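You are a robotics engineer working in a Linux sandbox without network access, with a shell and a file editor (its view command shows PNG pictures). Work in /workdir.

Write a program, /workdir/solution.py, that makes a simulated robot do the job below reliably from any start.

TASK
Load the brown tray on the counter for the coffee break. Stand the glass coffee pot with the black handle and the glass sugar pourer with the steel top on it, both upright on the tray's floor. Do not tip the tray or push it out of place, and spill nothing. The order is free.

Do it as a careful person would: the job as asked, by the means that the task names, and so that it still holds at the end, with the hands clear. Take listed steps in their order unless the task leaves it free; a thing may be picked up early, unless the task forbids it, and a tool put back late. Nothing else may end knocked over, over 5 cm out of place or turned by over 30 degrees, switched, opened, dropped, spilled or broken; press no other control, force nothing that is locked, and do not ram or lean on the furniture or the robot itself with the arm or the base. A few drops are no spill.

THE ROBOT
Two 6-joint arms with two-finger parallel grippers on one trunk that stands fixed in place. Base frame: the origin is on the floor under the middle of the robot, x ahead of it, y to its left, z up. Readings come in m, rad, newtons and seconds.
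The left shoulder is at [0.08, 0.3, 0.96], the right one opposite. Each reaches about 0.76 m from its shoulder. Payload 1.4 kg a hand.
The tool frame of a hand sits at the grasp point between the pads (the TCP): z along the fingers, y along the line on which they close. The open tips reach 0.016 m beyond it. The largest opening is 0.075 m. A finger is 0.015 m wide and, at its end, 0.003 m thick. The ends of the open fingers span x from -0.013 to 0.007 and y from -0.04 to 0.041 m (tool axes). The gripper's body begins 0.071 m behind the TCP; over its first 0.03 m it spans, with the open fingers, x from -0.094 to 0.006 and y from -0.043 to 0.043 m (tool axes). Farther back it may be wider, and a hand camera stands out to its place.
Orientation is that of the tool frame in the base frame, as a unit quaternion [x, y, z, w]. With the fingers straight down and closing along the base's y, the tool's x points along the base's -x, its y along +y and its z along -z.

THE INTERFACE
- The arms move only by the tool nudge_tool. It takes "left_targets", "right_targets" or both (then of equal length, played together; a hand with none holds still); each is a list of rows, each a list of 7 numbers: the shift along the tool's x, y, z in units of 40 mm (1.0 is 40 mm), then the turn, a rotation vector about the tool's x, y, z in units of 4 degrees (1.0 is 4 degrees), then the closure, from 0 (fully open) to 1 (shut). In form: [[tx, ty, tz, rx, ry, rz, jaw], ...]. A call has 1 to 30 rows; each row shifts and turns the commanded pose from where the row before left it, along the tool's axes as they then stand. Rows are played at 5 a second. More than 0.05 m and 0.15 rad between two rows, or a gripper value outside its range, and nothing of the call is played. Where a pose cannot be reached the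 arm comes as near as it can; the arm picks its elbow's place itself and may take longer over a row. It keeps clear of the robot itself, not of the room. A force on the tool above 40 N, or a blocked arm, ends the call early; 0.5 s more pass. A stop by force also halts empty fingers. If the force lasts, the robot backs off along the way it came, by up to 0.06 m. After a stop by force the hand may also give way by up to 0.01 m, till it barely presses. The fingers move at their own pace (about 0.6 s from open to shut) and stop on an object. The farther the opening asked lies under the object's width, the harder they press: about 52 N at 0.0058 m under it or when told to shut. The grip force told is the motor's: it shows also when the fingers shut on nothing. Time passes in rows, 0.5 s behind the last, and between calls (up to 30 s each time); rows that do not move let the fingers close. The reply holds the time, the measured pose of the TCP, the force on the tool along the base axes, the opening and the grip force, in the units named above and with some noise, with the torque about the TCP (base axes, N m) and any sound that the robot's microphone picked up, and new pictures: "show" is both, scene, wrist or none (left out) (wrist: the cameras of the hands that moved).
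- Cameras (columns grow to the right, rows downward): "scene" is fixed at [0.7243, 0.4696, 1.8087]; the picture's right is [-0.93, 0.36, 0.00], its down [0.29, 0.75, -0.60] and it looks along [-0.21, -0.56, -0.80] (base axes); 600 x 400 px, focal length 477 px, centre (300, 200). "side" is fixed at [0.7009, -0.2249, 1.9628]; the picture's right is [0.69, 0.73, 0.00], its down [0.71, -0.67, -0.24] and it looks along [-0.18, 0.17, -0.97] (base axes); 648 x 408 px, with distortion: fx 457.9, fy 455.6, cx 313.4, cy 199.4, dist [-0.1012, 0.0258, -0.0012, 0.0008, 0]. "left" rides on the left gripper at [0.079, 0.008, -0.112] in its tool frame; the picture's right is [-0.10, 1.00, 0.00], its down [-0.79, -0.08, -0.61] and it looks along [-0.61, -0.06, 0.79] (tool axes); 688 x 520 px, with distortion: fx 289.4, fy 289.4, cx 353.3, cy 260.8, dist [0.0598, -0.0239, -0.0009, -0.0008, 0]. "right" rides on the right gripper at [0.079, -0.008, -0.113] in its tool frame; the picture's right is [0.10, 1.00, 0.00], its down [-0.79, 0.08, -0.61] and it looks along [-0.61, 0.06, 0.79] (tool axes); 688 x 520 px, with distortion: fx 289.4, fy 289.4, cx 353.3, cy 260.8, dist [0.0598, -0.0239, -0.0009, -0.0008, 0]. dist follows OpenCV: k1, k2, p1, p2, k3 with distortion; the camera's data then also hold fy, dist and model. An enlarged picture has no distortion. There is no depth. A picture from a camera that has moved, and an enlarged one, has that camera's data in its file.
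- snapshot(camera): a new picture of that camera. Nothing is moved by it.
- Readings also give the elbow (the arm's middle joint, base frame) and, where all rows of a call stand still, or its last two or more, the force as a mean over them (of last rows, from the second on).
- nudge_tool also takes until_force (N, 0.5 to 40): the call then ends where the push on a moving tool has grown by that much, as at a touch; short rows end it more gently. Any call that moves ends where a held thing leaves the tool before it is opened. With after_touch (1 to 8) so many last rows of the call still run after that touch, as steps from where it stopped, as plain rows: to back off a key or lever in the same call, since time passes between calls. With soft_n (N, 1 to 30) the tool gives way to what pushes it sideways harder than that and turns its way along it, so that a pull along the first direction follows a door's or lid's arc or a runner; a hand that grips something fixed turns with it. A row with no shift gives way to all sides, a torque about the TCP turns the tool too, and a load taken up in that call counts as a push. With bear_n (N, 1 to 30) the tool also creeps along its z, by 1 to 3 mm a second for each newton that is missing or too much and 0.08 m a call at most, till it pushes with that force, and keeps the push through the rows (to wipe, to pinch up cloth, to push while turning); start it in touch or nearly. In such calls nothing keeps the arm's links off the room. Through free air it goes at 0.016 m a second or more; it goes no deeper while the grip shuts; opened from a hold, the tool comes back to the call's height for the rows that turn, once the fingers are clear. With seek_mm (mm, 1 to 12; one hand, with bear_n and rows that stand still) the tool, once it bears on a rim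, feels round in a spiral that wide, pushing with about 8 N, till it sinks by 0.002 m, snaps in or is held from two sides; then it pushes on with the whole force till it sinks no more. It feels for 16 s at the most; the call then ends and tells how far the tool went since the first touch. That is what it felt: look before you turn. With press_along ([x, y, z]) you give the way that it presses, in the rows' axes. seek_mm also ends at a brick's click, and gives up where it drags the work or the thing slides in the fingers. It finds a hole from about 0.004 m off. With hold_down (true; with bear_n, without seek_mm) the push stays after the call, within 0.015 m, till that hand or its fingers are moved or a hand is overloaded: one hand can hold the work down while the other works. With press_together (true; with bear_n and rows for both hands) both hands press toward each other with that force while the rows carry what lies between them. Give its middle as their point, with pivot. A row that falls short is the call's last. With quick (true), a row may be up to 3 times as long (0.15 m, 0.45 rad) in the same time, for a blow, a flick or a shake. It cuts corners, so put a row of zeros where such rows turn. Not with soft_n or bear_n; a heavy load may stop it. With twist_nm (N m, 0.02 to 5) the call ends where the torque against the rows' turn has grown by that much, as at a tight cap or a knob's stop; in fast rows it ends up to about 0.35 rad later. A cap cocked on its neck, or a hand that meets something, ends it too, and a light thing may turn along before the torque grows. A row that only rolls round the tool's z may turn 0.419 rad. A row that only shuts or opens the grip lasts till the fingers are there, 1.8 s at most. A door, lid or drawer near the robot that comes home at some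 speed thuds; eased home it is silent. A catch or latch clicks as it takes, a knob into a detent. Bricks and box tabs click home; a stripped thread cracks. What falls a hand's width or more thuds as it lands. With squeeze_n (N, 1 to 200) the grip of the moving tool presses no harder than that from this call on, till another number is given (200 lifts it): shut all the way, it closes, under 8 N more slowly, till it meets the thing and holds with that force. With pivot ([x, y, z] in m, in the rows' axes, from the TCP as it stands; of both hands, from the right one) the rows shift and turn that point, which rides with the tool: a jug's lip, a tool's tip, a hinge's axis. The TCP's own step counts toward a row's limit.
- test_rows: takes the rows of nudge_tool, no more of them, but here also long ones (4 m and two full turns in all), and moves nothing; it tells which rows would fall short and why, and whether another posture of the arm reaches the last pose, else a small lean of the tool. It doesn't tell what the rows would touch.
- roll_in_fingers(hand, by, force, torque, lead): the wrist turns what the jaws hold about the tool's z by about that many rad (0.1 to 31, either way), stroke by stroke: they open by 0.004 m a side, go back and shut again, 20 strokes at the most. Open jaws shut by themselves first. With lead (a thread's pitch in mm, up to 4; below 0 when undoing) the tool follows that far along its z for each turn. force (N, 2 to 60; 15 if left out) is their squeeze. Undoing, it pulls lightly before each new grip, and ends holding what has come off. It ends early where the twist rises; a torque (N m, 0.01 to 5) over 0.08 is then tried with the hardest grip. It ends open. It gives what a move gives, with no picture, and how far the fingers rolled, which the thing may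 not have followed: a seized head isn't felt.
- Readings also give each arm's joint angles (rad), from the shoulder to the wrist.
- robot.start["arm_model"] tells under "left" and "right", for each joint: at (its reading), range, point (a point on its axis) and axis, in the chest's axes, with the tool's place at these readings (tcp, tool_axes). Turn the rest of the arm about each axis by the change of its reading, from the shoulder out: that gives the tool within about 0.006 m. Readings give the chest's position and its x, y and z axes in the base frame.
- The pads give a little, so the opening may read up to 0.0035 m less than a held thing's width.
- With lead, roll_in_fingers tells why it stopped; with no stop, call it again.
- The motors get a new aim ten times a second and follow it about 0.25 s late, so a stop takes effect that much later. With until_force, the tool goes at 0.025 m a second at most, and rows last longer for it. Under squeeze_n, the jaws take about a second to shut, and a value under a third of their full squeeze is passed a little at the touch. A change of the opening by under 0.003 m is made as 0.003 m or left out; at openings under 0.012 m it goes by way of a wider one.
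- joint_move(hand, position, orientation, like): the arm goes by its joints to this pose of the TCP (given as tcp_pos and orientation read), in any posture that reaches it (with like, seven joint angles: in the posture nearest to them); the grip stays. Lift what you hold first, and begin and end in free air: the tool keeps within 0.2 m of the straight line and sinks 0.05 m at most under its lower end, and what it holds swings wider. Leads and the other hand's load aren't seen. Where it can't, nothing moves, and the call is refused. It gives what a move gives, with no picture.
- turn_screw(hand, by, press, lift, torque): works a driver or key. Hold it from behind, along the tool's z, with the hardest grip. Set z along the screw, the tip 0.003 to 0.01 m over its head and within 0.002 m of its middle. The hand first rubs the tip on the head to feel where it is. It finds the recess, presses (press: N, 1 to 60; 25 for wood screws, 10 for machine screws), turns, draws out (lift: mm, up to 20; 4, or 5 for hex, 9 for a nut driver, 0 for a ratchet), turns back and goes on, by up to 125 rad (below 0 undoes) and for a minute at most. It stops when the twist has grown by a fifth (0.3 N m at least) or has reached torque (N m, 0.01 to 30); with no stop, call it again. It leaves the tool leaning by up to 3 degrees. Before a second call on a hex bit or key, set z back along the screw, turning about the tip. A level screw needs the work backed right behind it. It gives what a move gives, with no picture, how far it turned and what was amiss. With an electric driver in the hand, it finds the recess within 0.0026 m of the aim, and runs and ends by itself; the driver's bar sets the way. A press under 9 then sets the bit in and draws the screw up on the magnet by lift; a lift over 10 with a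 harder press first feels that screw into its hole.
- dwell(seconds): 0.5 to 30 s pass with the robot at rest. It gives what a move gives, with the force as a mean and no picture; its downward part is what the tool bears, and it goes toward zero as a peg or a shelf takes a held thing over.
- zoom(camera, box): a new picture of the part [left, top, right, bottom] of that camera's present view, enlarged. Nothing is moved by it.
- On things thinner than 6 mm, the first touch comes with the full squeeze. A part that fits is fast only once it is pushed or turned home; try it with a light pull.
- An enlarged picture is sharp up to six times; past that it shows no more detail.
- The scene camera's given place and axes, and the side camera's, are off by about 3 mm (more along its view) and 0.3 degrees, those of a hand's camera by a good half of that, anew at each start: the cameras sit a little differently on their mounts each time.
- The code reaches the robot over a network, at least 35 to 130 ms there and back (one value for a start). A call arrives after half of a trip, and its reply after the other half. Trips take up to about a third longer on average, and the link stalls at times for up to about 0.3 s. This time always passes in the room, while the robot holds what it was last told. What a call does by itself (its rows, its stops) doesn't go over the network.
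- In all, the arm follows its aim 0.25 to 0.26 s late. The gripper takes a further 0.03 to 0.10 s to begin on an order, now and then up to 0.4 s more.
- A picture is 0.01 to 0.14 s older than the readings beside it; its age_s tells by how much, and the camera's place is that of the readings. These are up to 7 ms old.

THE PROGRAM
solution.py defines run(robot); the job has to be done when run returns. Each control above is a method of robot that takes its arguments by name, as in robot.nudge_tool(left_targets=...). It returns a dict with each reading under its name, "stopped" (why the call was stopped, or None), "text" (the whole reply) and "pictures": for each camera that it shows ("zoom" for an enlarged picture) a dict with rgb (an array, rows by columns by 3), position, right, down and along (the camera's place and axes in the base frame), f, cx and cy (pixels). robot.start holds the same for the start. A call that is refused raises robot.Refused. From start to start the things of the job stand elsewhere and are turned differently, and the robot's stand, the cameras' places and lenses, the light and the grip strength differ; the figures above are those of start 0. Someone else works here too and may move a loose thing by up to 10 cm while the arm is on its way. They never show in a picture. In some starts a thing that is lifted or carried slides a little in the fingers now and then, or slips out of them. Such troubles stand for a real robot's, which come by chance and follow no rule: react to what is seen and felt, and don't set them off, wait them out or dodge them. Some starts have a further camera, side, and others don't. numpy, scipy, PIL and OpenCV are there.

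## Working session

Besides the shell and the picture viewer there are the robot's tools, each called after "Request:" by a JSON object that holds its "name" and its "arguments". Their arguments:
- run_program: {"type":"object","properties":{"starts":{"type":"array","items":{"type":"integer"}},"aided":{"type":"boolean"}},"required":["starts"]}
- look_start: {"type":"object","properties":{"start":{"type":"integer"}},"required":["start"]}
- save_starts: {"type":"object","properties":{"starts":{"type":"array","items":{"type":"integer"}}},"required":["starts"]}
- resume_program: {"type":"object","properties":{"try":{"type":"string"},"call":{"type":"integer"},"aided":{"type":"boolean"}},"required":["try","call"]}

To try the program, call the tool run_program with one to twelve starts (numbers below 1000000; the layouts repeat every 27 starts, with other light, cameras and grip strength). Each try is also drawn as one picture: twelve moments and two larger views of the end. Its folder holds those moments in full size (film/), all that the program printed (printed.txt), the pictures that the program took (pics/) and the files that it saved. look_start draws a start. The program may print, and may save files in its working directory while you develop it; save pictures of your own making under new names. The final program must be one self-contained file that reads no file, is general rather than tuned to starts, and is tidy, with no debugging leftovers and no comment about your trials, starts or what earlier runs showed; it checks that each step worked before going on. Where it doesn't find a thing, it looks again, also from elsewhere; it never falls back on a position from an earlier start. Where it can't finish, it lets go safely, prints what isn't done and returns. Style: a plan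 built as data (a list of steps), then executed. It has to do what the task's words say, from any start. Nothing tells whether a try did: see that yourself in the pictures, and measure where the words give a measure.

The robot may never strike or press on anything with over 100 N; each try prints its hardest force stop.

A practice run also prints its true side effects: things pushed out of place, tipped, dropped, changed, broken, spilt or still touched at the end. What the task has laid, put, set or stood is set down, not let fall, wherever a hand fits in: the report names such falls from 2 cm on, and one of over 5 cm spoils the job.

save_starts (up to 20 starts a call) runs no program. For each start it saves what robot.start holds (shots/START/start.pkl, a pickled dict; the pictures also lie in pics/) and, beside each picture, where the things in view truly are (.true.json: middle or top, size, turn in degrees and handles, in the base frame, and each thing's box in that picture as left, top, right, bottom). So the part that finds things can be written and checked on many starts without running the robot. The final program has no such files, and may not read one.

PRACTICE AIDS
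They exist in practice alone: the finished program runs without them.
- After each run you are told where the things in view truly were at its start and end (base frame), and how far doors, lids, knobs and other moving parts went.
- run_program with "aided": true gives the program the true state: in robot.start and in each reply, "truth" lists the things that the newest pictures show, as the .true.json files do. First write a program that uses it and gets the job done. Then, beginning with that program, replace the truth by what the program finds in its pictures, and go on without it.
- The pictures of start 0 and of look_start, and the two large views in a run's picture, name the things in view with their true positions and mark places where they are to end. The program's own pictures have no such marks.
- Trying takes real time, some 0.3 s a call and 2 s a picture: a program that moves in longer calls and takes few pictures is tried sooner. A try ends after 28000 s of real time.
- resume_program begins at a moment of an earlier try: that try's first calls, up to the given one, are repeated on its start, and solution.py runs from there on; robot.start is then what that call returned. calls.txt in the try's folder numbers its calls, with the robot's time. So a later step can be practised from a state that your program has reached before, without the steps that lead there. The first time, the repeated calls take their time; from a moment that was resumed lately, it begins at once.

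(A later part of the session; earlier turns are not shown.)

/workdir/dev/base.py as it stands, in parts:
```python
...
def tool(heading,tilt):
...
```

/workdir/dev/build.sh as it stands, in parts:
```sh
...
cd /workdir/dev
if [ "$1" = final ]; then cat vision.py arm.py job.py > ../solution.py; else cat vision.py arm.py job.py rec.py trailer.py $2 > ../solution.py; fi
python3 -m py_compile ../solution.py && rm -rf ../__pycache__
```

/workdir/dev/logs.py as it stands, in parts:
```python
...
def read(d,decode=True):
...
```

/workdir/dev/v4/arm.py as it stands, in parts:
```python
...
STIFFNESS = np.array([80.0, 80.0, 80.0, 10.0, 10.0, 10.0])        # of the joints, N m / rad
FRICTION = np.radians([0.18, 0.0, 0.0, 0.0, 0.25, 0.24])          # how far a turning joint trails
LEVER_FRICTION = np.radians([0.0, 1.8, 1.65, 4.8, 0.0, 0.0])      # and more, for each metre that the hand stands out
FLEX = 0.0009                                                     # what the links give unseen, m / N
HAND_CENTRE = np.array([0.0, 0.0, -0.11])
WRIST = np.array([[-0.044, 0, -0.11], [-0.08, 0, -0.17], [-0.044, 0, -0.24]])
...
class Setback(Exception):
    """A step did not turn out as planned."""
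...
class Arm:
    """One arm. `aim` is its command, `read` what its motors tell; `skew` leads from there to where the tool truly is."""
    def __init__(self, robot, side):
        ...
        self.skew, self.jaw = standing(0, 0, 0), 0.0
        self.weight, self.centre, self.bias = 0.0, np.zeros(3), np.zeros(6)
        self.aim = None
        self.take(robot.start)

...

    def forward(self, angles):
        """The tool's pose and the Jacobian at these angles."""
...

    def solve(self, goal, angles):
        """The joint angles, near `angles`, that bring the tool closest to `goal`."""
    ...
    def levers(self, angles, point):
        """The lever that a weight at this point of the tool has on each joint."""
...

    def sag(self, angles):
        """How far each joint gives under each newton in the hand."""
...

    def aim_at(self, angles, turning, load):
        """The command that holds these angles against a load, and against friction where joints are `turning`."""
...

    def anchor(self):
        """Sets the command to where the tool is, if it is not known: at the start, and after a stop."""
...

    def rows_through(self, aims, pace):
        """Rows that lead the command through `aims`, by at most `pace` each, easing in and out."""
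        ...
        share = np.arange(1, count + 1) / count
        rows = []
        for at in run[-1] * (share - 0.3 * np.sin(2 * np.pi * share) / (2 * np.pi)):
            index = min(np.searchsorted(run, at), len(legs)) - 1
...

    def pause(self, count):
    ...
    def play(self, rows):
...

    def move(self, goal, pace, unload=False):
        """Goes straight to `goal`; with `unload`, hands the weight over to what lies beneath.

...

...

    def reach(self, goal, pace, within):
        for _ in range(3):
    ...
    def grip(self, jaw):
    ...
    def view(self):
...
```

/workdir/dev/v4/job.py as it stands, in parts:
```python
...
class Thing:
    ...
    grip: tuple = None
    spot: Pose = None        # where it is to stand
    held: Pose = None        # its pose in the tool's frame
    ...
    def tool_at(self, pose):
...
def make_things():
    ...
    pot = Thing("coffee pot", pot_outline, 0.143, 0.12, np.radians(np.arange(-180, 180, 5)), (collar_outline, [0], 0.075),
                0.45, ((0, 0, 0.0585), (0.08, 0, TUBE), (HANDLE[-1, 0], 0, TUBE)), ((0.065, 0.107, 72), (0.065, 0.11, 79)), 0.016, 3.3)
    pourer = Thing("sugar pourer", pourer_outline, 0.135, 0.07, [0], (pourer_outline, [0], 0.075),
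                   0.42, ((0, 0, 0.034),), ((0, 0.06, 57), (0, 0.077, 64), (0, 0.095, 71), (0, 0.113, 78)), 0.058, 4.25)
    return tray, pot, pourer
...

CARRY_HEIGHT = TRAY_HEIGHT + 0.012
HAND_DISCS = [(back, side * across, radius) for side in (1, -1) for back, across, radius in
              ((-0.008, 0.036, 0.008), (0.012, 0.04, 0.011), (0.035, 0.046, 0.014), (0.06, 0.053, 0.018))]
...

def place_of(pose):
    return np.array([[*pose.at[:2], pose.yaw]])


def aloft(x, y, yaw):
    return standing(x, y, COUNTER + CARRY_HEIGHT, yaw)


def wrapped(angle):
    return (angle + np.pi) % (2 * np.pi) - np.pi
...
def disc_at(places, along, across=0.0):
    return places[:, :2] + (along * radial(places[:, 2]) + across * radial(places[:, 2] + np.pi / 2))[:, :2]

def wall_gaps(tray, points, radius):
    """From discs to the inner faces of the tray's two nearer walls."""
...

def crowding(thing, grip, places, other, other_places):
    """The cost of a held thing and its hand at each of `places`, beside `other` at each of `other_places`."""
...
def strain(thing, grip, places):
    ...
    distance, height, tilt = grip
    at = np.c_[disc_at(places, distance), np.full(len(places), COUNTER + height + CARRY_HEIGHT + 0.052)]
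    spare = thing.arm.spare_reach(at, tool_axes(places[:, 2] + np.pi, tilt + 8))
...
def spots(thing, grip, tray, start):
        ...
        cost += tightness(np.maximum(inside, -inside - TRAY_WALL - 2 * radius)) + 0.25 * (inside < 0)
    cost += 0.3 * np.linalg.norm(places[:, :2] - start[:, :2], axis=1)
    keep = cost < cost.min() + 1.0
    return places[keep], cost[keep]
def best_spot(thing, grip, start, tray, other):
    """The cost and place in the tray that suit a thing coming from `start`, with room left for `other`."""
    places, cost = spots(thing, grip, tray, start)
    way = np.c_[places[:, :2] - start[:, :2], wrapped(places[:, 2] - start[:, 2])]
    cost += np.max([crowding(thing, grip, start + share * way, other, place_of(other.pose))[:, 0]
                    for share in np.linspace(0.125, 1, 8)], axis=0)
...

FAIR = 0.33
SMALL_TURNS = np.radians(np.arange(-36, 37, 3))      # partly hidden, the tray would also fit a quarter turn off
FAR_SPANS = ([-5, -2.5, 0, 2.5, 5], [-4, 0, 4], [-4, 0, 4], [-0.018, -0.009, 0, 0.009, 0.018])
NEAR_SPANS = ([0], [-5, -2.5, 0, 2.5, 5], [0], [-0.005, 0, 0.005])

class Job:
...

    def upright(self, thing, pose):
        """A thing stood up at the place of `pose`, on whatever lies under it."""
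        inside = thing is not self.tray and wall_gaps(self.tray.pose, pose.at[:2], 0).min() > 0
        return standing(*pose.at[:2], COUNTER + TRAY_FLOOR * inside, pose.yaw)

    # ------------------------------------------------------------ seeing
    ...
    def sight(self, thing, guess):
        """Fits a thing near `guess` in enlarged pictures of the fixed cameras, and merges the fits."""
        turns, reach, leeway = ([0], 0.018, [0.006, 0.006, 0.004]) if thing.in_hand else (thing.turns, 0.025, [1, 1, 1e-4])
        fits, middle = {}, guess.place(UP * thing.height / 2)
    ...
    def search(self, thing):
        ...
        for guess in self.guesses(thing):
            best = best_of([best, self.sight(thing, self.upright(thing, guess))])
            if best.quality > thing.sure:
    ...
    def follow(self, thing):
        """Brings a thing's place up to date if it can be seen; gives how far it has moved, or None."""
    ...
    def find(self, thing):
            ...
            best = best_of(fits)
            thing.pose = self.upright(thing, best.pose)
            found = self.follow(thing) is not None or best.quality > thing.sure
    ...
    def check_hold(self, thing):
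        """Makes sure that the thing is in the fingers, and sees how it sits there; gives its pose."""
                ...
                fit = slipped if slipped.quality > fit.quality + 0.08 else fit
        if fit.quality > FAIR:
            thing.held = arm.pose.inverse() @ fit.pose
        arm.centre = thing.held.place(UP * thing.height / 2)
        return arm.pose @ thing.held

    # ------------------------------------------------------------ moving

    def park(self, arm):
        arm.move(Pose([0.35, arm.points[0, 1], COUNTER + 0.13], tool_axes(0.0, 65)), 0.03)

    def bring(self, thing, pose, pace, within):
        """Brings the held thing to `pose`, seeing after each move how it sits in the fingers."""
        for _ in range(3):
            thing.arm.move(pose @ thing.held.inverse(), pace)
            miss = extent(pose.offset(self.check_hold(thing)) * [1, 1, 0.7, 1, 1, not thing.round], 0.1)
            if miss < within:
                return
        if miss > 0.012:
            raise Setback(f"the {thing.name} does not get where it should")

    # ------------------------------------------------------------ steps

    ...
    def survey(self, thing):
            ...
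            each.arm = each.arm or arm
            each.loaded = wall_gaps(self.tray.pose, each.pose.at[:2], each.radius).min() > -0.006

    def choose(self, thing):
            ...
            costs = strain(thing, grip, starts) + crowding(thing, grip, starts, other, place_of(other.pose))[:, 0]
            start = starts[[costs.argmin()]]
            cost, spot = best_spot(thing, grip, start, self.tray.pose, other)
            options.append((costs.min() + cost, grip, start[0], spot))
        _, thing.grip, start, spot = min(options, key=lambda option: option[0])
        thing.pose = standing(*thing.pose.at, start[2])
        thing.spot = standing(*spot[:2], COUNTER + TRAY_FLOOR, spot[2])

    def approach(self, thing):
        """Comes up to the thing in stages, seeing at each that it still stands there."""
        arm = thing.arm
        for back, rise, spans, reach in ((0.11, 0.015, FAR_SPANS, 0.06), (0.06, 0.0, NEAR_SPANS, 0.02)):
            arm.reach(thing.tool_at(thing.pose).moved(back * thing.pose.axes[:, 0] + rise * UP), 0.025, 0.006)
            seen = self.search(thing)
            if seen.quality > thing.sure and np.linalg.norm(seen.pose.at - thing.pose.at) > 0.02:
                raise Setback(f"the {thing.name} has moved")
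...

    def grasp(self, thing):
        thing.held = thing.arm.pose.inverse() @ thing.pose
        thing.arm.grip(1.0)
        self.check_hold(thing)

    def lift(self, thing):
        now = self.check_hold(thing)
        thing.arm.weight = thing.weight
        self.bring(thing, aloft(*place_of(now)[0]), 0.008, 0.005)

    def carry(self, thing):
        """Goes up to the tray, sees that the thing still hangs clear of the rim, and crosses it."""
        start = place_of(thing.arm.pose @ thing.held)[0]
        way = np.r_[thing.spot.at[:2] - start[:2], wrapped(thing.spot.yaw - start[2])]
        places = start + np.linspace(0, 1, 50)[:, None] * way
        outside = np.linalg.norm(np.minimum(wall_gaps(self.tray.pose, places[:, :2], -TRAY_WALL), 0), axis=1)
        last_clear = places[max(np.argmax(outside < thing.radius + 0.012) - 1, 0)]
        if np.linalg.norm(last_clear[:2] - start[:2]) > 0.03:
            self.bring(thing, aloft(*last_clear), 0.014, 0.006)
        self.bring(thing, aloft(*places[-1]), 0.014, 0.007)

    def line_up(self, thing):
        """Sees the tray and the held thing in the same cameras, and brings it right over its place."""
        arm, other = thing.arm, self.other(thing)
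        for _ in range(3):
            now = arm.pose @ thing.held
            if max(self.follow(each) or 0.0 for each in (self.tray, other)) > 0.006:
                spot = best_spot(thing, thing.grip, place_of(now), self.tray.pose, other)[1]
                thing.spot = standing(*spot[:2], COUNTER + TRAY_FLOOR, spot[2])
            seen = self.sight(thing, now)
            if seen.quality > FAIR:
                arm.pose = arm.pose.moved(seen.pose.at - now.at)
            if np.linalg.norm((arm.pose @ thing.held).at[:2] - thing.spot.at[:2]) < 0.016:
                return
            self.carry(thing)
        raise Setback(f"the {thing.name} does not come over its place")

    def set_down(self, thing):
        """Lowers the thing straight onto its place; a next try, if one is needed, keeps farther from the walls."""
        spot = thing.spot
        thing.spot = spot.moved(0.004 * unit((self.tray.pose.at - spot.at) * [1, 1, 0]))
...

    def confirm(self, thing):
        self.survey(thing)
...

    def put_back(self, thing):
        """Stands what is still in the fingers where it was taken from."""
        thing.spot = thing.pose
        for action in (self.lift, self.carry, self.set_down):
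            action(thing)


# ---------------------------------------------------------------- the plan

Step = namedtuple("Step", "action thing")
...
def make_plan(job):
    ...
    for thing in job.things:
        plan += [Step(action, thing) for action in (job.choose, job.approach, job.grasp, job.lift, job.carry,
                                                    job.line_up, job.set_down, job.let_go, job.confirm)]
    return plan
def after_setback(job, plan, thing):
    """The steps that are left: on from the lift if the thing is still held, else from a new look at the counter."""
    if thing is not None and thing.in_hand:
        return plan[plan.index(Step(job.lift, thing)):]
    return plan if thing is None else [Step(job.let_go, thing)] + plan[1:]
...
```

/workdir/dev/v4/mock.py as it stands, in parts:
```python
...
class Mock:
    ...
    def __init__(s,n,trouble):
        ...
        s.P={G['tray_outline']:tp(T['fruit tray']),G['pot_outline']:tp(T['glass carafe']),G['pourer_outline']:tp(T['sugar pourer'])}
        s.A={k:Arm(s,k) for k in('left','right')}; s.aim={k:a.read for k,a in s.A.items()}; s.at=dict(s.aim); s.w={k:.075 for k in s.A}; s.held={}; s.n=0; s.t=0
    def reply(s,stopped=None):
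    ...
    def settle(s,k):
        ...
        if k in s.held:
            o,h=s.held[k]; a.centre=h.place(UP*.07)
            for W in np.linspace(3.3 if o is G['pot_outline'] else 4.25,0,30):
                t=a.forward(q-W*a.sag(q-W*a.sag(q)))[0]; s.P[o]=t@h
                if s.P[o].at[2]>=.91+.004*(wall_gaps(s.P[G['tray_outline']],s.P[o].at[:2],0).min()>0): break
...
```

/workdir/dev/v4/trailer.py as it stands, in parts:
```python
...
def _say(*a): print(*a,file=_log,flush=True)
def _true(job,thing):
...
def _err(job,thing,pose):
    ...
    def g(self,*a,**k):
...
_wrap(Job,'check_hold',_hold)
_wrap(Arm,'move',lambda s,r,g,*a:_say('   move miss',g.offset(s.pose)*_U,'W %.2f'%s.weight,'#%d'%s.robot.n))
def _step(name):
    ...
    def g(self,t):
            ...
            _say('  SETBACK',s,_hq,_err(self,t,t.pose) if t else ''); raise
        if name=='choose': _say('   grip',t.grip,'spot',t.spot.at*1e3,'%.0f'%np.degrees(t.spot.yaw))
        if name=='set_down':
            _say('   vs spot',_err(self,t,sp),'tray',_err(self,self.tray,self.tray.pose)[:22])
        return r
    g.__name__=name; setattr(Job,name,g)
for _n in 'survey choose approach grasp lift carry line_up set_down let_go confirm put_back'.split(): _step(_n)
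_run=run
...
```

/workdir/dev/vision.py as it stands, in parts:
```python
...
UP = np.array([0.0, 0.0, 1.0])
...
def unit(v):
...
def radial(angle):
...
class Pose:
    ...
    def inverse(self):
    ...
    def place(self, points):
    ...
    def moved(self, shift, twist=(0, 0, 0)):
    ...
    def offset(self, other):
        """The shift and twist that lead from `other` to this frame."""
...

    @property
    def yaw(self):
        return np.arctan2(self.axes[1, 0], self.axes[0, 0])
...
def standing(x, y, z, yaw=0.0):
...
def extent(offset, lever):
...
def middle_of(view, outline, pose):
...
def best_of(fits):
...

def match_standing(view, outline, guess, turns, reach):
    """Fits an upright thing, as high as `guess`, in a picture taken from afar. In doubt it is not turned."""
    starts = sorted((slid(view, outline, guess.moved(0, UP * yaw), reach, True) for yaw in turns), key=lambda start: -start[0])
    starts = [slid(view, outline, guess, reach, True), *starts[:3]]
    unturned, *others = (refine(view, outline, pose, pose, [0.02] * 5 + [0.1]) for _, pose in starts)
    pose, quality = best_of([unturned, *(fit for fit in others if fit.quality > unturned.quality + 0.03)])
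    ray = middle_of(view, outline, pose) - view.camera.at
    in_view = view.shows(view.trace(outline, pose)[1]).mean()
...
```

```bash
cd /workdir/dev && python3 - <<'EOF'
s=open('arm.py').read()
s=s.replace('''FLEX = 0.0009                                                     # what the links give unseen, m / N
''','''LOAD_FRICTION = 0.12                                              # and more, as a share of what a load bends it by
FLEX = 0.0009                                                     # what the links give unseen, m / N
DROOP = 0.03                                                      # and for each metre that the hand stands out
FERRY_ROWS = (2, 5, 13, 7, 3)                                     # take the weight, up, across, down, hand it over
''')
s=s.replace('''        self.weight, self.centre, self.bias = 0.0, np.zeros(3), np.zeros(6)
        self.aim = None
''','''        self.aim, self.bias = None, np.zeros(6)
''')
a=s.index('    @property\n    def pose(self):'); b=s.index('    def forward(')
s=s[:a]+'''    def droop(self, tool):
        return DROOP * (np.linalg.norm((tool.at - self.points[0])[:2]) - 0.4) * UP

    @property
    def pose(self):
        return (self.read @ self.skew).moved(-self.droop(self.read))

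    @pose.setter
    def pose(self, seen):
        self.skew = self.read.inverse() @ seen.moved(self.droop(self.read))

'''+s[b:]
a=s.index('    def sag(self, angles):'); b=s.index('    def anchor(')
s=s[:a]+'''    def aim_at(self, angles, turning=0.0, weight=0.0, centre=HAND_CENTRE):
        """The command that holds these angles against a weight, and against friction where joints are `turning`."""
        sag = weight * self.levers(angles, centre) / STIFFNESS
        friction = FRICTION + LEVER_FRICTION * np.abs(self.levers(angles, HAND_CENTRE)) + LOAD_FRICTION * np.abs(sag)
        return self.forward(angles + sag + self.bias + friction * np.tanh(turning / 0.003))[0]

    def line(self, angles, goal, *load):
        """The commands that lead straight from `angles` to the true pose `goal`, and the angles there."""
        start, path = self.forward(angles)[0], [angles]
        way = (goal.moved(self.droop(goal)) @ self.skew.inverse()).offset(start)
        for share in np.linspace(0, 1, 2 + int(extent(way, 0.35) / 0.03))[1:]:
            path.append(self.solve(start.moved(share * way[:3], share * way[3:]), path[-1]))
        return [self.aim_at(angles, turning, *load) for angles, turning in zip(path, np.gradient(path, axis=0))], path[-1]

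'''+s[b:]
a=s.index('    def rows_through('); b=s.index('        rows = []\n')
s=s[:a]+'''    def rows_through(self, aims, count):
        """So many rows that lead the command through `aims`, easing in and out."""
        knots = [self.aim, *aims]
        legs = [b.offset(a) for a, b in zip(knots, knots[1:])]
        run = np.r_[0, np.cumsum([extent(leg, 0.35) + 1e-6 for leg in legs])]
'''+s[b:]
s=s.replace('''run[-1] * (share - 0.3 * np.sin(2 * np.pi * share) / (2 * np.pi)):''','''run[-1] * (1 - np.cos(np.linspace(0, np.pi, count + 1)[1:])) / 2:''')
a=s.index('    def move(self'); b=s.index('    def reach(')
s=s[:a]+'''    def move(self, goal, pace):
        """Goes straight to `goal` with an empty hand, and learns from what the joints fell short by."""
        self.anchor()
        aims, angles = self.line(self.angles, goal)
        count = min(int(1.5 * extent(goal.offset(self.pose), 0.35) / pace) + 1, 27)
        self.play(self.rows_through(aims, count) + self.pause(2) + self.rows_through([self.aim_at(angles)], 1))
        if np.abs(angles - self.angles).max() < 0.025:
            self.bias = np.clip(self.bias + 0.4 * (angles - self.angles), -0.008, 0.008)

    def ferry(self, goals, weight, centre):
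        """Takes up a weight, carries it through three `goals` and hands it over to what lies beneath the last.

        This is one call, because a loaded arm that rests in the air lies so far under its command
        that it counts as blocked.
        """
        self.anchor()
        legs, angles = [[self.aim_at(self.angles, 0.0, weight, centre)]], self.angles
        for goal in goals:
            aims, angles = self.line(angles, goal.moved(FLEX * weight * UP), weight, centre)
            legs.append(aims)
        legs.append([self.aim_at(self.line(angles, goals[-1].moved(-0.002 * UP))[1])])
        self.play([row for aims, count in zip(legs, FERRY_ROWS) for row in self.rows_through(aims, count)])

'''+s[b:]
open('arm.py','w').write(s)

s=open('vision.py').read()
a=s.index('def match_standing('); b=s.index('    ray = middle_of(view, outline, pose) - view.camera.at')
s=s[:a]+'''def match_standing(view, outline, guess, turns, reach):
    """Fits an upright thing, as high as `guess`, in a picture taken from afar. In doubt it has not moved."""
    turned = sorted((slid(view, outline, guess.moved(0, UP * yaw), reach, True) for yaw in turns), key=lambda start: -start[0])
    starts = [guess] + [pose for _, pose in (slid(view, outline, guess, reach, True), *turned[:3])]
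    fits = [refine(view, outline, start, start, [0.02] * 5 + [0.1]) for start in starts]
    pose, quality = next(fit for fit in fits if fit.quality > best_of(fits).quality - 0.03)
'''+s[b:]
open('vision.py','w').write(s)

s=open('job.py').read()
s=s.replace('0.016, 3.3)','0.016, 3.35)').replace('0.058, 4.25)','0.058, 4.3)')
s=s.replace('CARRY_HEIGHT = TRAY_HEIGHT + 0.012\n','CARRY_HEIGHT, LOW_HEIGHT = TRAY_HEIGHT + 0.017, 0.018\n')
s=s.replace('''def aloft(x, y, yaw):
    return standing(x, y, COUNTER + CARRY_HEIGHT, yaw)


''','')
s=s.replace('''def crowding(''','''def tray_gap(thing, tray, places):
    """From the outside of the tray to a thing at each of `places`."""
    return np.min([np.linalg.norm(np.minimum(wall_gaps(tray, disc_at(places, along), -TRAY_WALL), 0), axis=1) - radius
                   for along, _, radius in thing.discs], axis=0)


def leaves_room(thing, other, tray):
    """Whether `other` fits into the tray's corner that is farthest from the thing."""
    corner = TRAY_HALF - TRAY_WALL - other.radius - 0.005
    return np.linalg.norm(np.abs(tray.inverse().place(thing.pose.at)[:2]) + corner) > thing.radius + other.radius + 0.005


def crowding(''')
s=s.replace('COUNTER + height + CARRY_HEIGHT + 0.052','COUNTER + height + CARRY_HEIGHT + 0.047')
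s=s.replace('''    def upright(self, thing, pose):
        """A thing stood up at the place of `pose`, on whatever lies under it."""
        inside = thing is not self.tray and wall_gaps(self.tray.pose, pose.at[:2], 0).min() > 0
        return standing(*pose.at[:2], COUNTER + TRAY_FLOOR * inside, pose.yaw)
''','''    def upright(self, thing, x, y, yaw):
        """A thing stood up at this place, on whatever lies under it."""
        inside = thing is not self.tray and wall_gaps(self.tray.pose, np.array([x, y]), 0).min() > 0
        return standing(x, y, COUNTER + TRAY_FLOOR * inside, yaw)
''')
s=s.replace('self.upright(thing, guess)','self.upright(thing, *place_of(guess))').replace('self.upright(thing, best.pose)','self.upright(thing, *place_of(best.pose))')
s=s.replace('''def place_of(pose):
    return np.array([[*pose.at[:2], pose.yaw]])
''','''def place_of(pose):
    return np.array([*pose.at[:2], pose.yaw])


def way_between(start, places):
    way = places - start
    way[..., 2] = wrapped(way[..., 2])
    return way
''')
s=s.replace('''    return places[:, :2] + (along * radial(places[:, 2]) + across * radial(places[:, 2] + np.pi / 2))[:, :2]''','''    places = np.atleast_2d(places)
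    return places[:, :2] + (along * radial(places[:, 2]) + across * radial(places[:, 2] + np.pi / 2))[:, :2]''')
s=s.replace('places[:, :2] - start[:, :2], axis=1)\n    keep','places[:, :2] - start[:2], axis=1)\n    keep')
s=s.replace('''    way = np.c_[places[:, :2] - start[:, :2], wrapped(places[:, 2] - start[:, 2])]
    cost += np.max([crowding(thing, grip, start + share * way, other''','''    cost += np.max([crowding(thing, grip, start + share * way_between(start, places), other''')
s=s.replace('''            start = starts[[costs.argmin()]]''','''            start = starts[costs.argmin()]''').replace('cost, grip, start[0], spot))','cost, grip, start, spot))')
s=s.replace('''        _, thing.grip, start, spot = min(options, key=lambda option: option[0])
        thing.pose = standing(*thing.pose.at, start[2])
        thing.spot = standing(*spot[:2], COUNTER + TRAY_FLOOR, spot[2])
''','''        _, thing.grip, start, thing.spot = min(options, key=lambda option: option[0])
        thing.pose = standing(*thing.pose.at, start[2])
''')
s=s.replace("    spot: Pose = None        # where it is to stand","    spot: object = None      # the place where it is to stand")
s=s.replace('[0.006, 0.006, 0.004])','[0.006, 0.006, 0.001])')
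a=s.index('        if fit.quality > FAIR:\n            thing.held'); b=s.index('    # ------------------------------------------------------------ moving')
s=s[:a]+'''        if fit.quality > FAIR:
            thing.held = arm.pose.inverse() @ fit.pose
        return arm.pose @ thing.held

    def clearance(self, thing, pose):
        """How high a thing's lowest edge is over the counter or the tray's floor."""
        return pose.at[2] - thing.radius * np.sin(pose.lean) - self.upright(thing, *place_of(pose)).at[2]

    def locate(self, thing):
        """Sees where the held thing has come to rest; that also tells where the tool truly is."""
        arm, clearance = thing.arm, self.clearance(thing, self.check_hold(thing))
        if clearance < ON_GROUND:
            arm.pose = arm.pose.moved(-clearance * UP)
        now = arm.pose @ thing.held
        seen = self.sight(thing, now)
        if seen.quality > FAIR:
            arm.pose = arm.pose.moved(seen.pose.at - now.at)
        thing.pose = arm.pose @ thing.held

'''+s[b:]
a=s.index('    def bring(self'); b=s.index('    # ------------------------------------------------------------ steps')
s=s[:a]+'''    def hop(self, thing, place, height):
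        """Lifts the held thing to `height`, carries it level to `place`, stands it there and sees how it stands."""
        poses = [standing(x, y, COUNTER + height, yaw) for x, y, yaw in (place_of(thing.pose), place)]
        goals = [pose @ thing.held.inverse() for pose in (*poses, self.upright(thing, *place))]
        thing.arm.ferry(goals, thing.weight, thing.held.place(UP * thing.height / 2))
        self.locate(thing)

    def review(self, thing):
        """Picks a new place for the held thing if the tray or the other thing has been moved."""
        if max(self.follow(each) or 0.0 for each in (self.tray, self.other(thing))) > 0.006:
            thing.spot = best_spot(thing, thing.grip, place_of(thing.pose), self.tray.pose, self.other(thing))[1]

    def stage(self, thing):
        """How far the thing can go toward its place in one low hop without nearing the tray."""
        start = place_of(thing.pose)
        way = way_between(start, thing.spot)
        places = start + np.linspace(0, min(1, LONGEST_HOP / np.linalg.norm(way * [1, 1, 0.2])), 50)[:, None] * way
        clear = np.cumprod(tray_gap(thing, self.tray.pose, places) > 0.025).sum()
        return places[max(clear - 1, 0)]

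'''+s[b:]
s=s.replace('''FAIR = 0.33
''','''FAIR = 0.33
ON_GROUND = 0.012
LONGEST_HOP = 0.25
''')
s=s.replace('''            each.loaded = wall_gaps(self.tray.pose, each.pose.at[:2], each.radius).min() > -0.006
''','''        inside = [each for each in self.things if wall_gaps(self.tray.pose, each.pose.at[:2], each.radius).min() > -0.006]
        for each in self.things:
            other = self.other(each)
            each.loaded = each in inside and (other in inside or leaves_room(each, other, self.tray.pose))
''')
a=s.index('    def grasp(self'); b=s.index('    def confirm(')
s=s[:a]+'''    def grasp(self, thing):
        thing.held = thing.arm.pose.inverse() @ thing.pose
        thing.arm.grip(1.0)
        thing.pose = self.check_hold(thing)

    def bring_near(self, thing):
        """Takes a thing that stands far from the tray up to it, low over the counter."""
        for _ in range(4):
            self.review(thing)
            stage = self.stage(thing)
            if np.linalg.norm(stage[:2] - thing.pose.at[:2]) < 0.06:
                return
            self.hop(thing, stage, LOW_HEIGHT)
            if extent(thing.tool_at(thing.pose).offset(thing.arm.pose) * [1, 1, 1, 1, 1, 0], 0.1) > 0.014:
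                self.settle(thing)
                self.let_go(thing)
                raise Setback(f"the {thing.name} has slid in the fingers")

    def put_in(self, thing):
        """Lifts the thing over the rim onto the tray's floor; each new try keeps farther from the walls."""
        for _ in range(3):
            self.hop(thing, thing.spot, CARRY_HEIGHT)
            if self.clearance(thing, thing.pose) < ON_GROUND:
                return
            thing.spot[:2] += 0.004 * unit(self.tray.pose.at[:2] - thing.spot[:2])
            self.review(thing)
        raise Setback(f"the {thing.name} does not come down on the tray's floor")

    def correct(self, thing):
        for _ in range(2):
            if np.linalg.norm(thing.spot[:2] - thing.pose.at[:2]) > 0.007:
                self.hop(thing, thing.spot, LOW_HEIGHT)

    def settle(self, thing):
        for _ in range(2):
            if thing.pose.lean > np.radians(3.5):
                self.hop(thing, place_of(thing.pose), LOW_HEIGHT)
        if self.clearance(thing, thing.pose) > ON_GROUND or thing.pose.lean > np.radians(7):
            raise Setback(f"the {thing.name} does not stand flat")

    def let_go(self, thing):
        arm, thing.held = thing.arm, None
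        arm.grip(0.0)
        if arm.pose.at[0] > 0.4:
            arm.move(arm.pose.moved(-0.11 * unit(arm.pose.axes[:, 2] * [1, 1, 0]) + 0.01 * UP), 0.015)
        self.park(arm)

'''+s[b:]
a=s.index('    def put_back('); b=s.index('# ---------------------------------------------------------------- the plan')
s=s[:a]+'''    def put_back(self, thing):
        """Stands what is still in the fingers where it was taken from."""
        self.hop(thing, thing.start, CARRY_HEIGHT)


'''+s[b:]
s=s.replace('''        _, thing.grip, start, thing.spot = min(options, key=lambda option: option[0])
        thing.pose = standing(*thing.pose.at, start[2])
''','''        _, thing.grip, thing.start, thing.spot = min(options, key=lambda option: option[0])
        thing.pose = self.upright(thing, *thing.start)
''')
s=s.replace("    spot: object = None      # the place where it is to stand","    start: object = None     # the place that it is taken from\n    spot: object = None      # the place where it is to stand")
s=s.replace('''job.grasp, job.lift, job.carry,
                                                    job.line_up, job.set_down, job.let_go, job.confirm)]''','''job.grasp, job.bring_near,
                                                    job.put_in, job.correct, job.settle, job.let_go, job.confirm)]''')
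s=s.replace('''on from the lift if the thing is still held, else from a new look at the counter."""
    if thing is not None and thing.in_hand:
        return plan[plan.index(Step(job.lift, thing)):]''','''on from where the thing is if it is still held, else from a new look at the counter."""
    if thing is not None and thing.in_hand:
        return [Step(job.locate, thing)] + plan[plan.index(Step(job.bring_near, thing)):]''')
open('job.py','w').write(s)

s=open('trailer.py').read()
s=s.replace("g.offset(s.pose)*_U,'W %.2f'%s.weight,'#%d'%s.robot.n))","g.offset(s.pose)*_U,'#%d'%s.robot.n))\n_wrap(Arm,'ferry',lambda s,r,g,*a:_say('   ferry miss',g[-1].offset(s.pose)*_U,'dr %.0f'%(1e3*(np.linalg.norm((g[-1].at-s.points[0])[:2])-np.linalg.norm((g[0].at-s.points[0])[:2]))),'len %.0f'%(1e3*np.linalg.norm(g[1].at-g[0].at)),'#%d'%s.robot.n))\n_wrap(Job,'locate',lambda j,r,t:_say('   located',_err(j,t,t.pose),'to spot',(t.spot[:2]-t.pose.at[:2])*1e3))")
s=s.replace("t.spot.at*1e3,'%.0f'%np.degrees(t.spot.yaw))","t.spot[:2]*1e3,'%.0f'%np.degrees(t.spot[2]))")
s=s.replace("""        if name=='set_down':
            _say('   vs spot',_err(self,t,sp),'tray',_err(self,self.tray,self.tray.pose)[:22])
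""","""        if name in('put_in','settle') and _true(self,t)[0] is not None:
            tr=_true(self,self.tray)[0]; a=_true(self,t)[0]; b=_true(self,self.other(t))[0]
            _say('   GAPS planned',1e3*wall_gaps(self.tray.pose,t.spot[:2],t.radius),'true',1e3*wall_gaps(tr,a.at[:2],t.radius),'other %.0f'%(1e3*np.linalg.norm((a.at-b.at)[:2])-92.5),'tray',_err(self,self.tray,self.tray.pose)[:22])
""")
s=s.replace("'survey choose approach grasp lift carry line_up set_down let_go confirm put_back'","'survey choose approach grasp bring_near put_in correct settle let_go confirm put_back'")
open('trailer.py','w').write(s)

s=open('mock.py').read()
s=s.replace("o,h=s.held[k]; a.centre=h.place(UP*.07)","o,h=s.held[k]; sag=lambda q:a.levers(q,h.place(UP*.07))/STIFFNESS").replace("q-W*a.sag(q-W*a.sag(q))","q-W*sag(q-W*sag(q))")
s=s.replace("s.A={k:Arm(s,k)","G['DROOP']=0.; s.A={k:Arm(s,k)")
open('mock.py','w').write(s)
EOF
./build.sh dev && time python3 mock.py "[(4,0),(7,0.2),(25,0.3),(16,0)]"
```

```text
Both things stand on the tray.
4 27 calls 76 s [array([35., 11.]), array([13., 13.])]
put_in: trouble
put_in: trouble
Both things stand on the tray.
7 30 calls 80 s [array([16., 16.]), array([17., 16.])]
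Both things stand on the tray.
25 27 calls 76 s [array([16., 13.]), array([15., 20.])]
Both things stand on the tray.
16 27 calls 74 s [array([16., 16.]), array([16., 16.])]
real	0m5.564s
user	0m5.490s
sys	0m0.181s
```

```bash
cd /workdir/dev && python3 - <<'EOF'
s=open('job.py').read()
s=s.replace('''        arm, thing.held = thing.arm, None
        arm.grip(0.0)
''','''        arm = thing.arm
        if thing.held is not None:
            thing.pose, thing.held = arm.pose @ thing.held, None
        arm.grip(0.0)
''')
open('job.py','w').write(s)
EOF
./build.sh dev && python3 mock.py "[(7,0.3)]"
```

```text
put_in: trouble
put_in: trouble
Both things stand on the tray.
7 30 calls 80 s [array([16., 16.]), array([17., 16.])]
```

Request:
{"name": "run_program", "arguments": {"starts": [31,7,16,25], "aided": true}}

```text
start 31: the program ran to its end; ended at 204 s after 118 calls; force stops 0; side effects: none; picture: runs/029_start31/film.png
truly, at the start (base frame, m): glass carafe middle [0.602, 0.14, 0.982], turned 180.0 degrees; fruit tray middle [0.649, -0.212, 0.925], turned 0.0 degrees; sugar pourer middle [0.666, -0.397, 0.977], turned -177.0 degrees; dishwasher start key middle [0.474, -0.156, 0.826], slid to -0.0 (shut 0.0, open 0.002); dishwasher cancel key middle [0.474, -0.086, 0.826], slid to -0.0 (shut 0.0, open 0.002)
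truly, at the end (base frame, m): glass carafe middle [0.641, -0.174, 0.986], turned 153.0 degrees; fruit tray middle [0.649, -0.212, 0.925], turned 0.0 degrees; sugar pourer middle [0.603, -0.269, 0.981], turned -160.0 degrees; dishwasher start key middle [0.474, -0.156, 0.826], slid to -0.0 (shut 0.0, open 0.002); dishwasher cancel key middle [0.474, -0.086, 0.826], slid to -0.0 (shut 0.0, open 0.002)
truly, parts that move: dishwasher start key slides from 0 (shut) to 2 (open) mm: -0 at the start, -0 to -0 on the way, -0 at the end; dishwasher cancel key slides from 0 (shut) to 2 (open) mm: -0 at the start, -0 to -0 on the way, -0 at the end; carafe brewer lid turns from 0 (shut) to 75 (open) degrees: -0 at the start, -0 to -0 on the way, -0 at the end; carafe brewer sixteen oz key slides from 0 (shut) to 2 (open) mm: -0 at the start, -0 to -0 on the way, -0 at the end; carafe brewer twelve oz key slides from 0 (shut) to 2 (open) mm: -0 at the start, -0 to -0 on the way, -0 at the end; carafe brewer twenty-two oz key slides from 0 (shut) to 2 (open) mm: -0 at the start, -0 to -0 on the way, -0 at the end; pod brewer lid turns from 0 (shut) to 75 (open) degrees: -0 at the start, -0 to -0 on the way, -0 at the end; pod brewer six oz key slides from 0 (shut) to 2 (open) mm: -0 at the start, -0 to -0 on the way, -0 at the end
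approach: the coffee pot has moved
correct: row 1 steps farther than a row can; nothing moved
put_in: stopped in row 8 (right hand): the held thing left the tool; the commanded pose is now the measured one
Both things stand on the tray.

start 7: the program ran to its end; ended at 182 s after 112 calls; force stops 0; side effects: none; picture: runs/029_start7/film.png
truly, at the start (base frame, m): glass carafe middle [0.602, 0.24, 0.982], turned 180.0 degrees; fruit tray middle [0.624, 0.041, 0.925], turned 176.0 degrees; sugar pourer middle [0.584, -0.148, 0.977], turned -95.0 degrees; dishwasher start key middle [0.474, -0.056, 0.826], slid to -0.0 (shut 0.0, open 0.002); dishwasher cancel key middle [0.474, 0.014, 0.826], slid to -0.0 (shut 0.0, open 0.002); spoon middle [0.726, -0.518, 0.751], turned -80.0 degrees
truly, at the end (base frame, m): glass carafe middle [0.635, 0.074, 0.986], turned 156.0 degrees; fruit tray middle [0.624, 0.041, 0.925], turned 176.0 degrees; sugar pourer middle [0.568, 0.0, 0.981], turned -81.0 degrees; dishwasher start key middle [0.474, -0.056, 0.826], slid to -0.0 (shut 0.0, open 0.002); dishwasher cancel key middle [0.474, 0.014, 0.826], slid to -0.0 (shut 0.0, open 0.002)
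truly, parts that move: dishwasher start key slides from 0 (shut) to 2 (open) mm: -0 at the start, -0 to -0 on the way, -0 at the end; dishwasher cancel key slides from 0 (shut) to 2 (open) mm: -0 at the start, -0 to -0 on the way, -0 at the end; carafe brewer lid turns from 0 (shut) to 75 (open) degrees: -0 at the start, -0 to -0 on the way, -0 at the end; carafe brewer twelve oz key slides from 0 (shut) to 2 (open) mm: -0 at the start, -0 to -0 on the way, -0 at the end; carafe brewer sixteen oz key slides from 0 (shut) to 2 (open) mm: -0 at the start, -0 to -0 on the way, -0 at the end; carafe brewer twenty-two oz key slides from 0 (shut) to 2 (open) mm: -0 at the start, -0 to -0 on the way, -0 at the end; pod brewer lid turns from 0 (shut) to 75 (open) degrees: -0 at the start, -0 to -0 on the way, -0 at the end; pod brewer six oz key slides from 0 (shut) to 2 (open) mm: -0 at the start, -0 to -0 on the way, -0 at the end
put_in: stopped in row 9 (left hand): the held thing left the tool; the commanded pose is now the measured one
Both things stand on the tray.

start 16: the program ran to its end; ended at 151 s after 91 calls; force stops 0; side effects: none; picture: runs/029_start16/film.png
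truly, at the start (base frame, m): glass carafe middle [0.602, 0.19, 0.982], turned 180.0 degrees; fruit tray middle [0.637, -0.015, 0.925], turned 179.0 degrees; sugar pourer middle [0.572, -0.378, 0.977], turned 9.0 degrees; dishwasher start key middle [0.474, -0.106, 0.826], slid to -0.0 (shut 0.0, open 0.002); dishwasher cancel key middle [0.474, -0.036, 0.826], slid to -0.0 (shut 0.0, open 0.002)
truly, at the end (base frame, m): glass carafe middle [0.649, 0.016, 0.986], turned 159.0 degrees; fruit tray middle [0.637, -0.015, 0.925], turned 179.0 degrees; sugar pourer middle [0.579, -0.055, 0.981], turned 43.0 degrees; dishwasher start key middle [0.474, -0.106, 0.826], slid to -0.0 (shut 0.0, open 0.002); dishwasher cancel key middle [0.474, -0.036, 0.826], slid to -0.0 (shut 0.0, open 0.002)
truly, parts that move: dishwasher start key slides from 0 (shut) to 2 (open) mm: -0 at the start, -0 to -0 on the way, -0 at the end; dishwasher cancel key slides from 0 (shut) to 2 (open) mm: -0 at the start, -0 to -0 on the way, -0 at the end; carafe brewer lid turns from 0 (shut) to 75 (open) degrees: -0 at the start, -0 to -0 on the way, -0 at the end; carafe brewer twelve oz key slides from 0 (shut) to 2 (open) mm: -0 at the start, -0 to -0 on the way, -0 at the end; carafe brewer sixteen oz key slides from 0 (shut) to 2 (open) mm: -0 at the start, -0 to -0 on the way, -0 at the end; carafe brewer twenty-two oz key slides from 0 (shut) to 2 (open) mm: -0 at the start, -0 to -0 on the way, -0 at the end; pod brewer lid turns from 0 (shut) to 75 (open) degrees: -0 at the start, -0 to -0 on the way, -0 at the end; pod brewer six oz key slides from 0 (shut) to 2 (open) mm: -0 at the start, -0 to -0 on the way, -0 at the end
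Both things stand on the tray.

start 25: the program ran to its end; ended at 186 s after 107 calls; force stops 0; side effects: none; picture: runs/029_start25/film.png
truly, at the start (base frame, m): glass carafe middle [0.602, 0.14, 0.982], turned 180.0 degrees; fruit tray middle [0.643, -0.07, 0.925], turned -76.0 degrees; sugar pourer middle [0.729, -0.294, 0.977], turned -7.0 degrees; dishwasher start key middle [0.474, -0.156, 0.826], slid to -0.0 (shut 0.0, open 0.002); dishwasher cancel key middle [0.474, -0.086, 0.826], slid to -0.0 (shut 0.0, open 0.002)
truly, at the end (base frame, m): glass carafe middle [0.633, -0.027, 0.986], turned 169.0 degrees; fruit tray middle [0.643, -0.07, 0.925], turned -76.0 degrees; sugar pourer middle [0.617, -0.132, 0.981], turned 21.0 degrees; dishwasher start key middle [0.474, -0.156, 0.826], slid to -0.0 (shut 0.0, open 0.002); dishwasher cancel key middle [0.474, -0.086, 0.826], slid to -0.0 (shut 0.0, open 0.002)
truly, parts that move: dishwasher start key slides from 0 (shut) to 2 (open) mm: -0 at the start, -0 to -0 on the way, -0 at the end; dishwasher cancel key slides from 0 (shut) to 2 (open) mm: -0 at the start, -0 to -0 on the way, -0 at the end; carafe brewer lid turns from 0 (shut) to 75 (open) degrees: -0 at the start, -0 to -0 on the way, -0 at the end; carafe brewer twelve oz key slides from 0 (shut) to 2 (open) mm: -0 at the start, -0 to -0 on the way, -0 at the end; carafe brewer sixteen oz key slides from 0 (shut) to 2 (open) mm: -0 at the start, -0 to -0 on the way, -0 at the end; carafe brewer twenty-two oz key slides from 0 (shut) to 2 (open) mm: -0 at the start, -0 to -0 on the way, -0 at the end; pod brewer lid turns from 0 (shut) to 75 (open) degrees: -0 at the start, -0 to -0 on the way, -0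 at the end; pod brewer six oz key slides from 0 (shut) to 2 (open) mm: -0 at the start, -0 to -0 on the way, -0 at the end
approach: the sugar pourer has moved
Both things stand on the tray.
```

```bash
cd /workdir/dev && cat > dg.sh <<'EOF'
#!/bin/bash
# short view of the loaded part of tries
for r in "$@"; do echo "== $r"; grep -E "ferry|located|GAPS|SETBACK|^GRASP|hold" ../runs/$r/diag.txt | sed -e 's/  */ /g' -e 's/\[ /[/g'; done
EOF
chmod +x dg.sh; ./dg.sh 029_start31 029_start7 029_start16 029_start25
```

```text
== 029_start31
 SETBACK the coffee pot has moved [] err [-85.7 45.9 -0.5] yaw -4.0 lean 0.0/0 foot 0.910
GRASP coffee pot #47
 hold L0.61 d [0. 0. 0. 0. 0.] w 0.0163 err [-4.9 0.9 0.4] yaw -0.2 lean 0.7/0 foot 0.910
 ferry miss [-0.8 1.3 -2.6 0.4 0.8 0.1] dr 25 len 108 #54
 hold L0.34 0.42 0.37 d [-0.6 0. -1. -0.1 0.1] w 0.0156 err [-4.8 -4. 0.1] yaw 0.1 lean 0.8/2 foot 0.909
 located err [-5.2 1.2 -1.4] yaw 0.1 lean 0.8/2 foot 0.909 to spot [-29.5 -159.8]
 ferry miss [-2.5 3.2 1.8 0.5 0.9 0.2] dr 61 len 143 #62
 hold L0.31 0.41 0.42 d [5.9 0.7 4.4 0.9 0.2] w 0.0156 err [2.2 0.3 3.3] yaw 0.8 lean 0.9/0 foot 0.914
 located err [-2.7 3.8 0.2] yaw 0.8 lean 0.9/0 foot 0.914 to spot [-5.2 -0.1]
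 GAPS planned [34.3 11.4] true [28.8 13.1] other 117 tray err [-2.2 1.9 0. ] y
 GAPS planned [34.3 11.4] true [28.8 13.1] other 117 tray err [-2.2 1.9 0. ] y
GRASP sugar pourer #88
 hold L0.71 d [0. 0. 0. 0. 0.] w 0.0615 err [-1.2 3. -0.3] yaw 0.0 lean 0.1/0 foot 0.910
 ferry miss [-23.8 1.1 -59. -0.2 11.7 -0.1] dr -81 len 152 #95
 hold L0.15 0.21 0.34 d [-12.6 -3.7 -55. -1.3 10.9] w 0.0530 err [2.3 2.6 0.5] yaw 0.0 lean 1.4/9 foot 0.913
 located err [2.3 2.6 -3.7] yaw 0.0 lean 1.4/9 foot 0.913 to spot [-23.3 4.6]
 GAPS planned [13. 13.] true [33. 6.] other 6 tray err [-1.4 0.7 0. ] y
 hold L0.33 0.67 d [-15.5 -4.7 -2.6 -2.9 9.7] w 0.0530 err [-14.2 -2.1 -6.3] yaw 0.0 lean 9.8/9 foot 0.913
 located err [-12.7 -2.5 1.3] yaw 0.0 lean 9.8/9 foot 0.913 to spot [-9.3 9.7]
 SETBACK stopped in row 8 (right hand): the held thing left the tool; the commanded pose is now the measured one [] err [-4.7 -1.5 6.3] yaw 0.0 lean 9.8/0 foot 0.914
== 029_start7
GRASP coffee pot #29
 hold L0.49 0.53 0.53 d [0. 0. 0. 0. 0.] w 0.0162 err [-6.3 1.5 0.3] yaw -0.4 lean 1.3/0 foot 0.910
 SETBACK stopped in row 9 (left hand): the held thing left the tool; the commanded pose is now the measured one [] err [8.1 9.7 0.3] yaw 9.6 lean 1.3/0 foot 0.910
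GRASP coffee pot #60
 hold L0.56 d [0. 0. 0. 0. 0.] w 0.0162 err [-6.1 1.1 -0.5] yaw -1.3 lean 0.6/0 foot 0.910
 ferry miss [-1. 2.3 -4.2 0.4 0.7 0.1] dr 75 len 159 #67
 hold L0.35 0.47 0.45 d [-4.8 1.7 -1.9 1.5 3.9] w 0.0160 err [-7.1 -0.8 -1.1] yaw -1.0 lean 3.3/3 foot 0.913
 located err [-6.7 4.8 -1.4] yaw -1.0 lean 3.3/3 foot 0.913 to spot [2. -3.9]
 GAPS planned [16.1 16.1] true [11.6 14.1] other 131 tray err [-0.3 2.9 -0. ] y
 GAPS planned [16.1 16.1] true [11.6 14.1] other 131 tray err [-0.3 2.9 -0. ] y
GRASP sugar pourer #93
 hold L0.72 d [0. 0. 0. 0. 0.] w 0.0622 err [-1.5 2.9 -0.6] yaw 0.0 lean 0.1/0 foot 0.910
 ferry miss [-1.4 2.1 -0.3 -0.1 -0.1 0.1] dr 44 len 150 #100
 hold L0.59 d [0.1 0.8 -0.5 -0.2 0.2] w 0.0622 err [-2. 3.8 -0.8] yaw 0.0 lean 0.3/0 foot 0.914
 located err [-1.4 3.9 -0.3] yaw 0.0 lean 0.3/0 foot 0.914 to spot [-2.1 1.2]
 GAPS planned [16.1 18.8] true [19. 17.2] other 20 tray err [-0.3 2.5 0. ] y
 GAPS planned [16.1 18.8] true [19. 17.2] other 20 tray err [-0.3 2.5 0. ] y
== 029_start16
GRASP coffee pot #29
 hold L0.55 d [0. 0. 0. 0. 0.] w 0.0161 err [-4.8 -1.3 -0.1] yaw 0.4 lean 0.7/0 foot 0.910
 ferry miss [-0.5 -1.8 -0.6 0. -0.1 -0.3] dr 94 len 163 #36
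 hold L0.47 0.48 0.48 d [1.1 -1. 0.2 -0.2 0.5] w 0.0161 err [-4.4 2.3 -0.8] yaw -0.6 lean 0.6/1 foot 0.914
 located err [-2.5 0.6 -1.2] yaw -0.6 lean 0.6/1 foot 0.914 to spot [-3.4 0.5]
 GAPS planned [16.1 16.1] true [8.9 16.6] other 305 tray err [1.3 0.6 -0. ] y
 GAPS planned [16.1 16.1] true [8.9 16.6] other 305 tray err [1.3 0.6 -0. ] y
GRASP sugar pourer #64
 hold L0.64 d [0. 0. 0. 0. 0.] w 0.0615 err [1.1 1.4 -0.5] yaw 0.0 lean 0.2/0 foot 0.910
 ferry miss [0.7 -0.7 -0.6 0. -0.4 0. ] dr 14 len 201 #71
 hold L0.62 d [0.2 -0.3 0.3 -0. -0.3] w 0.0615 err [2.5 -0.9 0.4] yaw 0.0 lean 0.1/1 foot 0.910
 located err [2.1 0.7 -0.5] yaw 0.0 lean 0.1/1 foot 0.910 to spot [4.6 118.3]
 ferry miss [0.6 -1.3 0.2 -0.1 0. 0.1] dr 44 len 119 #79
 hold L0.59 d [0.2 0.1 0.1 -0.2 0.2] w 0.0615 err [2.3 -0.5 -0.6] yaw 0.0 lean 0.2/1 foot 0.914
 located err [1.1 -0.1 -0.4] yaw 0.0 lean 0.2/1 foot 0.914 to spot [1.5 -2. ]
 GAPS planned [16.2 18.6] true [14.7 22. ] other 22 tray err [1.3 1.1 0. ] yaw 
 GAPS planned [16.2 18.6] true [14.7 22. ] other 22 tray err [1.3 1.1 0. ] yaw 
== 029_start25
GRASP coffee pot #29
 hold L0.56 d [0. 0. 0. 0. 0.] w 0.0160 err [-2.7 5.6 0.2] yaw -0.1 lean 0.5/0 foot 0.910
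 ferry miss [-0.2 1.5 0.6 0.2 -0.1 0.3] dr 95 len 165 #36
 hold L0.48 0.49 0.49 d [-0.2 -0. 0.3 -0.1 0.1] w 0.0160 err [-2.5 1.7 -1. ] yaw -0.5 lean 0.4/0 foot 0.913
 located err [-2.3 4.5 -0.2] yaw -0.5 lean 0.4/0 foot 0.913 to spot [0.1 -0.5]
 GAPS planned [16.3 13.3] true [15.3 11.1] other 177 tray err [-0.1 5.3 -0. ] y
 GAPS planned [16.3 13.3] true [15.3 11.1] other 177 tray err [-0.1 5.3 -0. ] y
 SETBACK the sugar pourer has moved [] err [-40.8 -82.3 0.5] yaw 0.0 lean 0.0/0 foot 0.910
GRASP sugar pourer #88
 hold L0.62 d [0. 0. 0. 0. 0.] w 0.0536 err [-0.9 5. -0.8] yaw 0.0 lean 0.1/0 foot 0.910
 ferry miss [-1.2 -1.8 -2.4 -0. 0.4 -0. ] dr -135 len 171 #95
 hold L0.65 d [-1.4 -0.3 -0.1 0.2 0.6] w 0.0536 err [-2.1 4.7 1.8] yaw 0.0 lean 0.3/0 foot 0.914
 located err [-1.9 5.9 -0.4] yaw 0.0 lean 0.3/0 foot 0.914 to spot [-0.8 -2.7]
 GAPS planned [15.5 19. ] true [17.2 21.5] other 18 tray err [-0.3 5.2 0. ] y
 GAPS planned [15.5 19. ] true [17.2 21.5] other 18 tray err [-0.3 5.2 0. ] y
```

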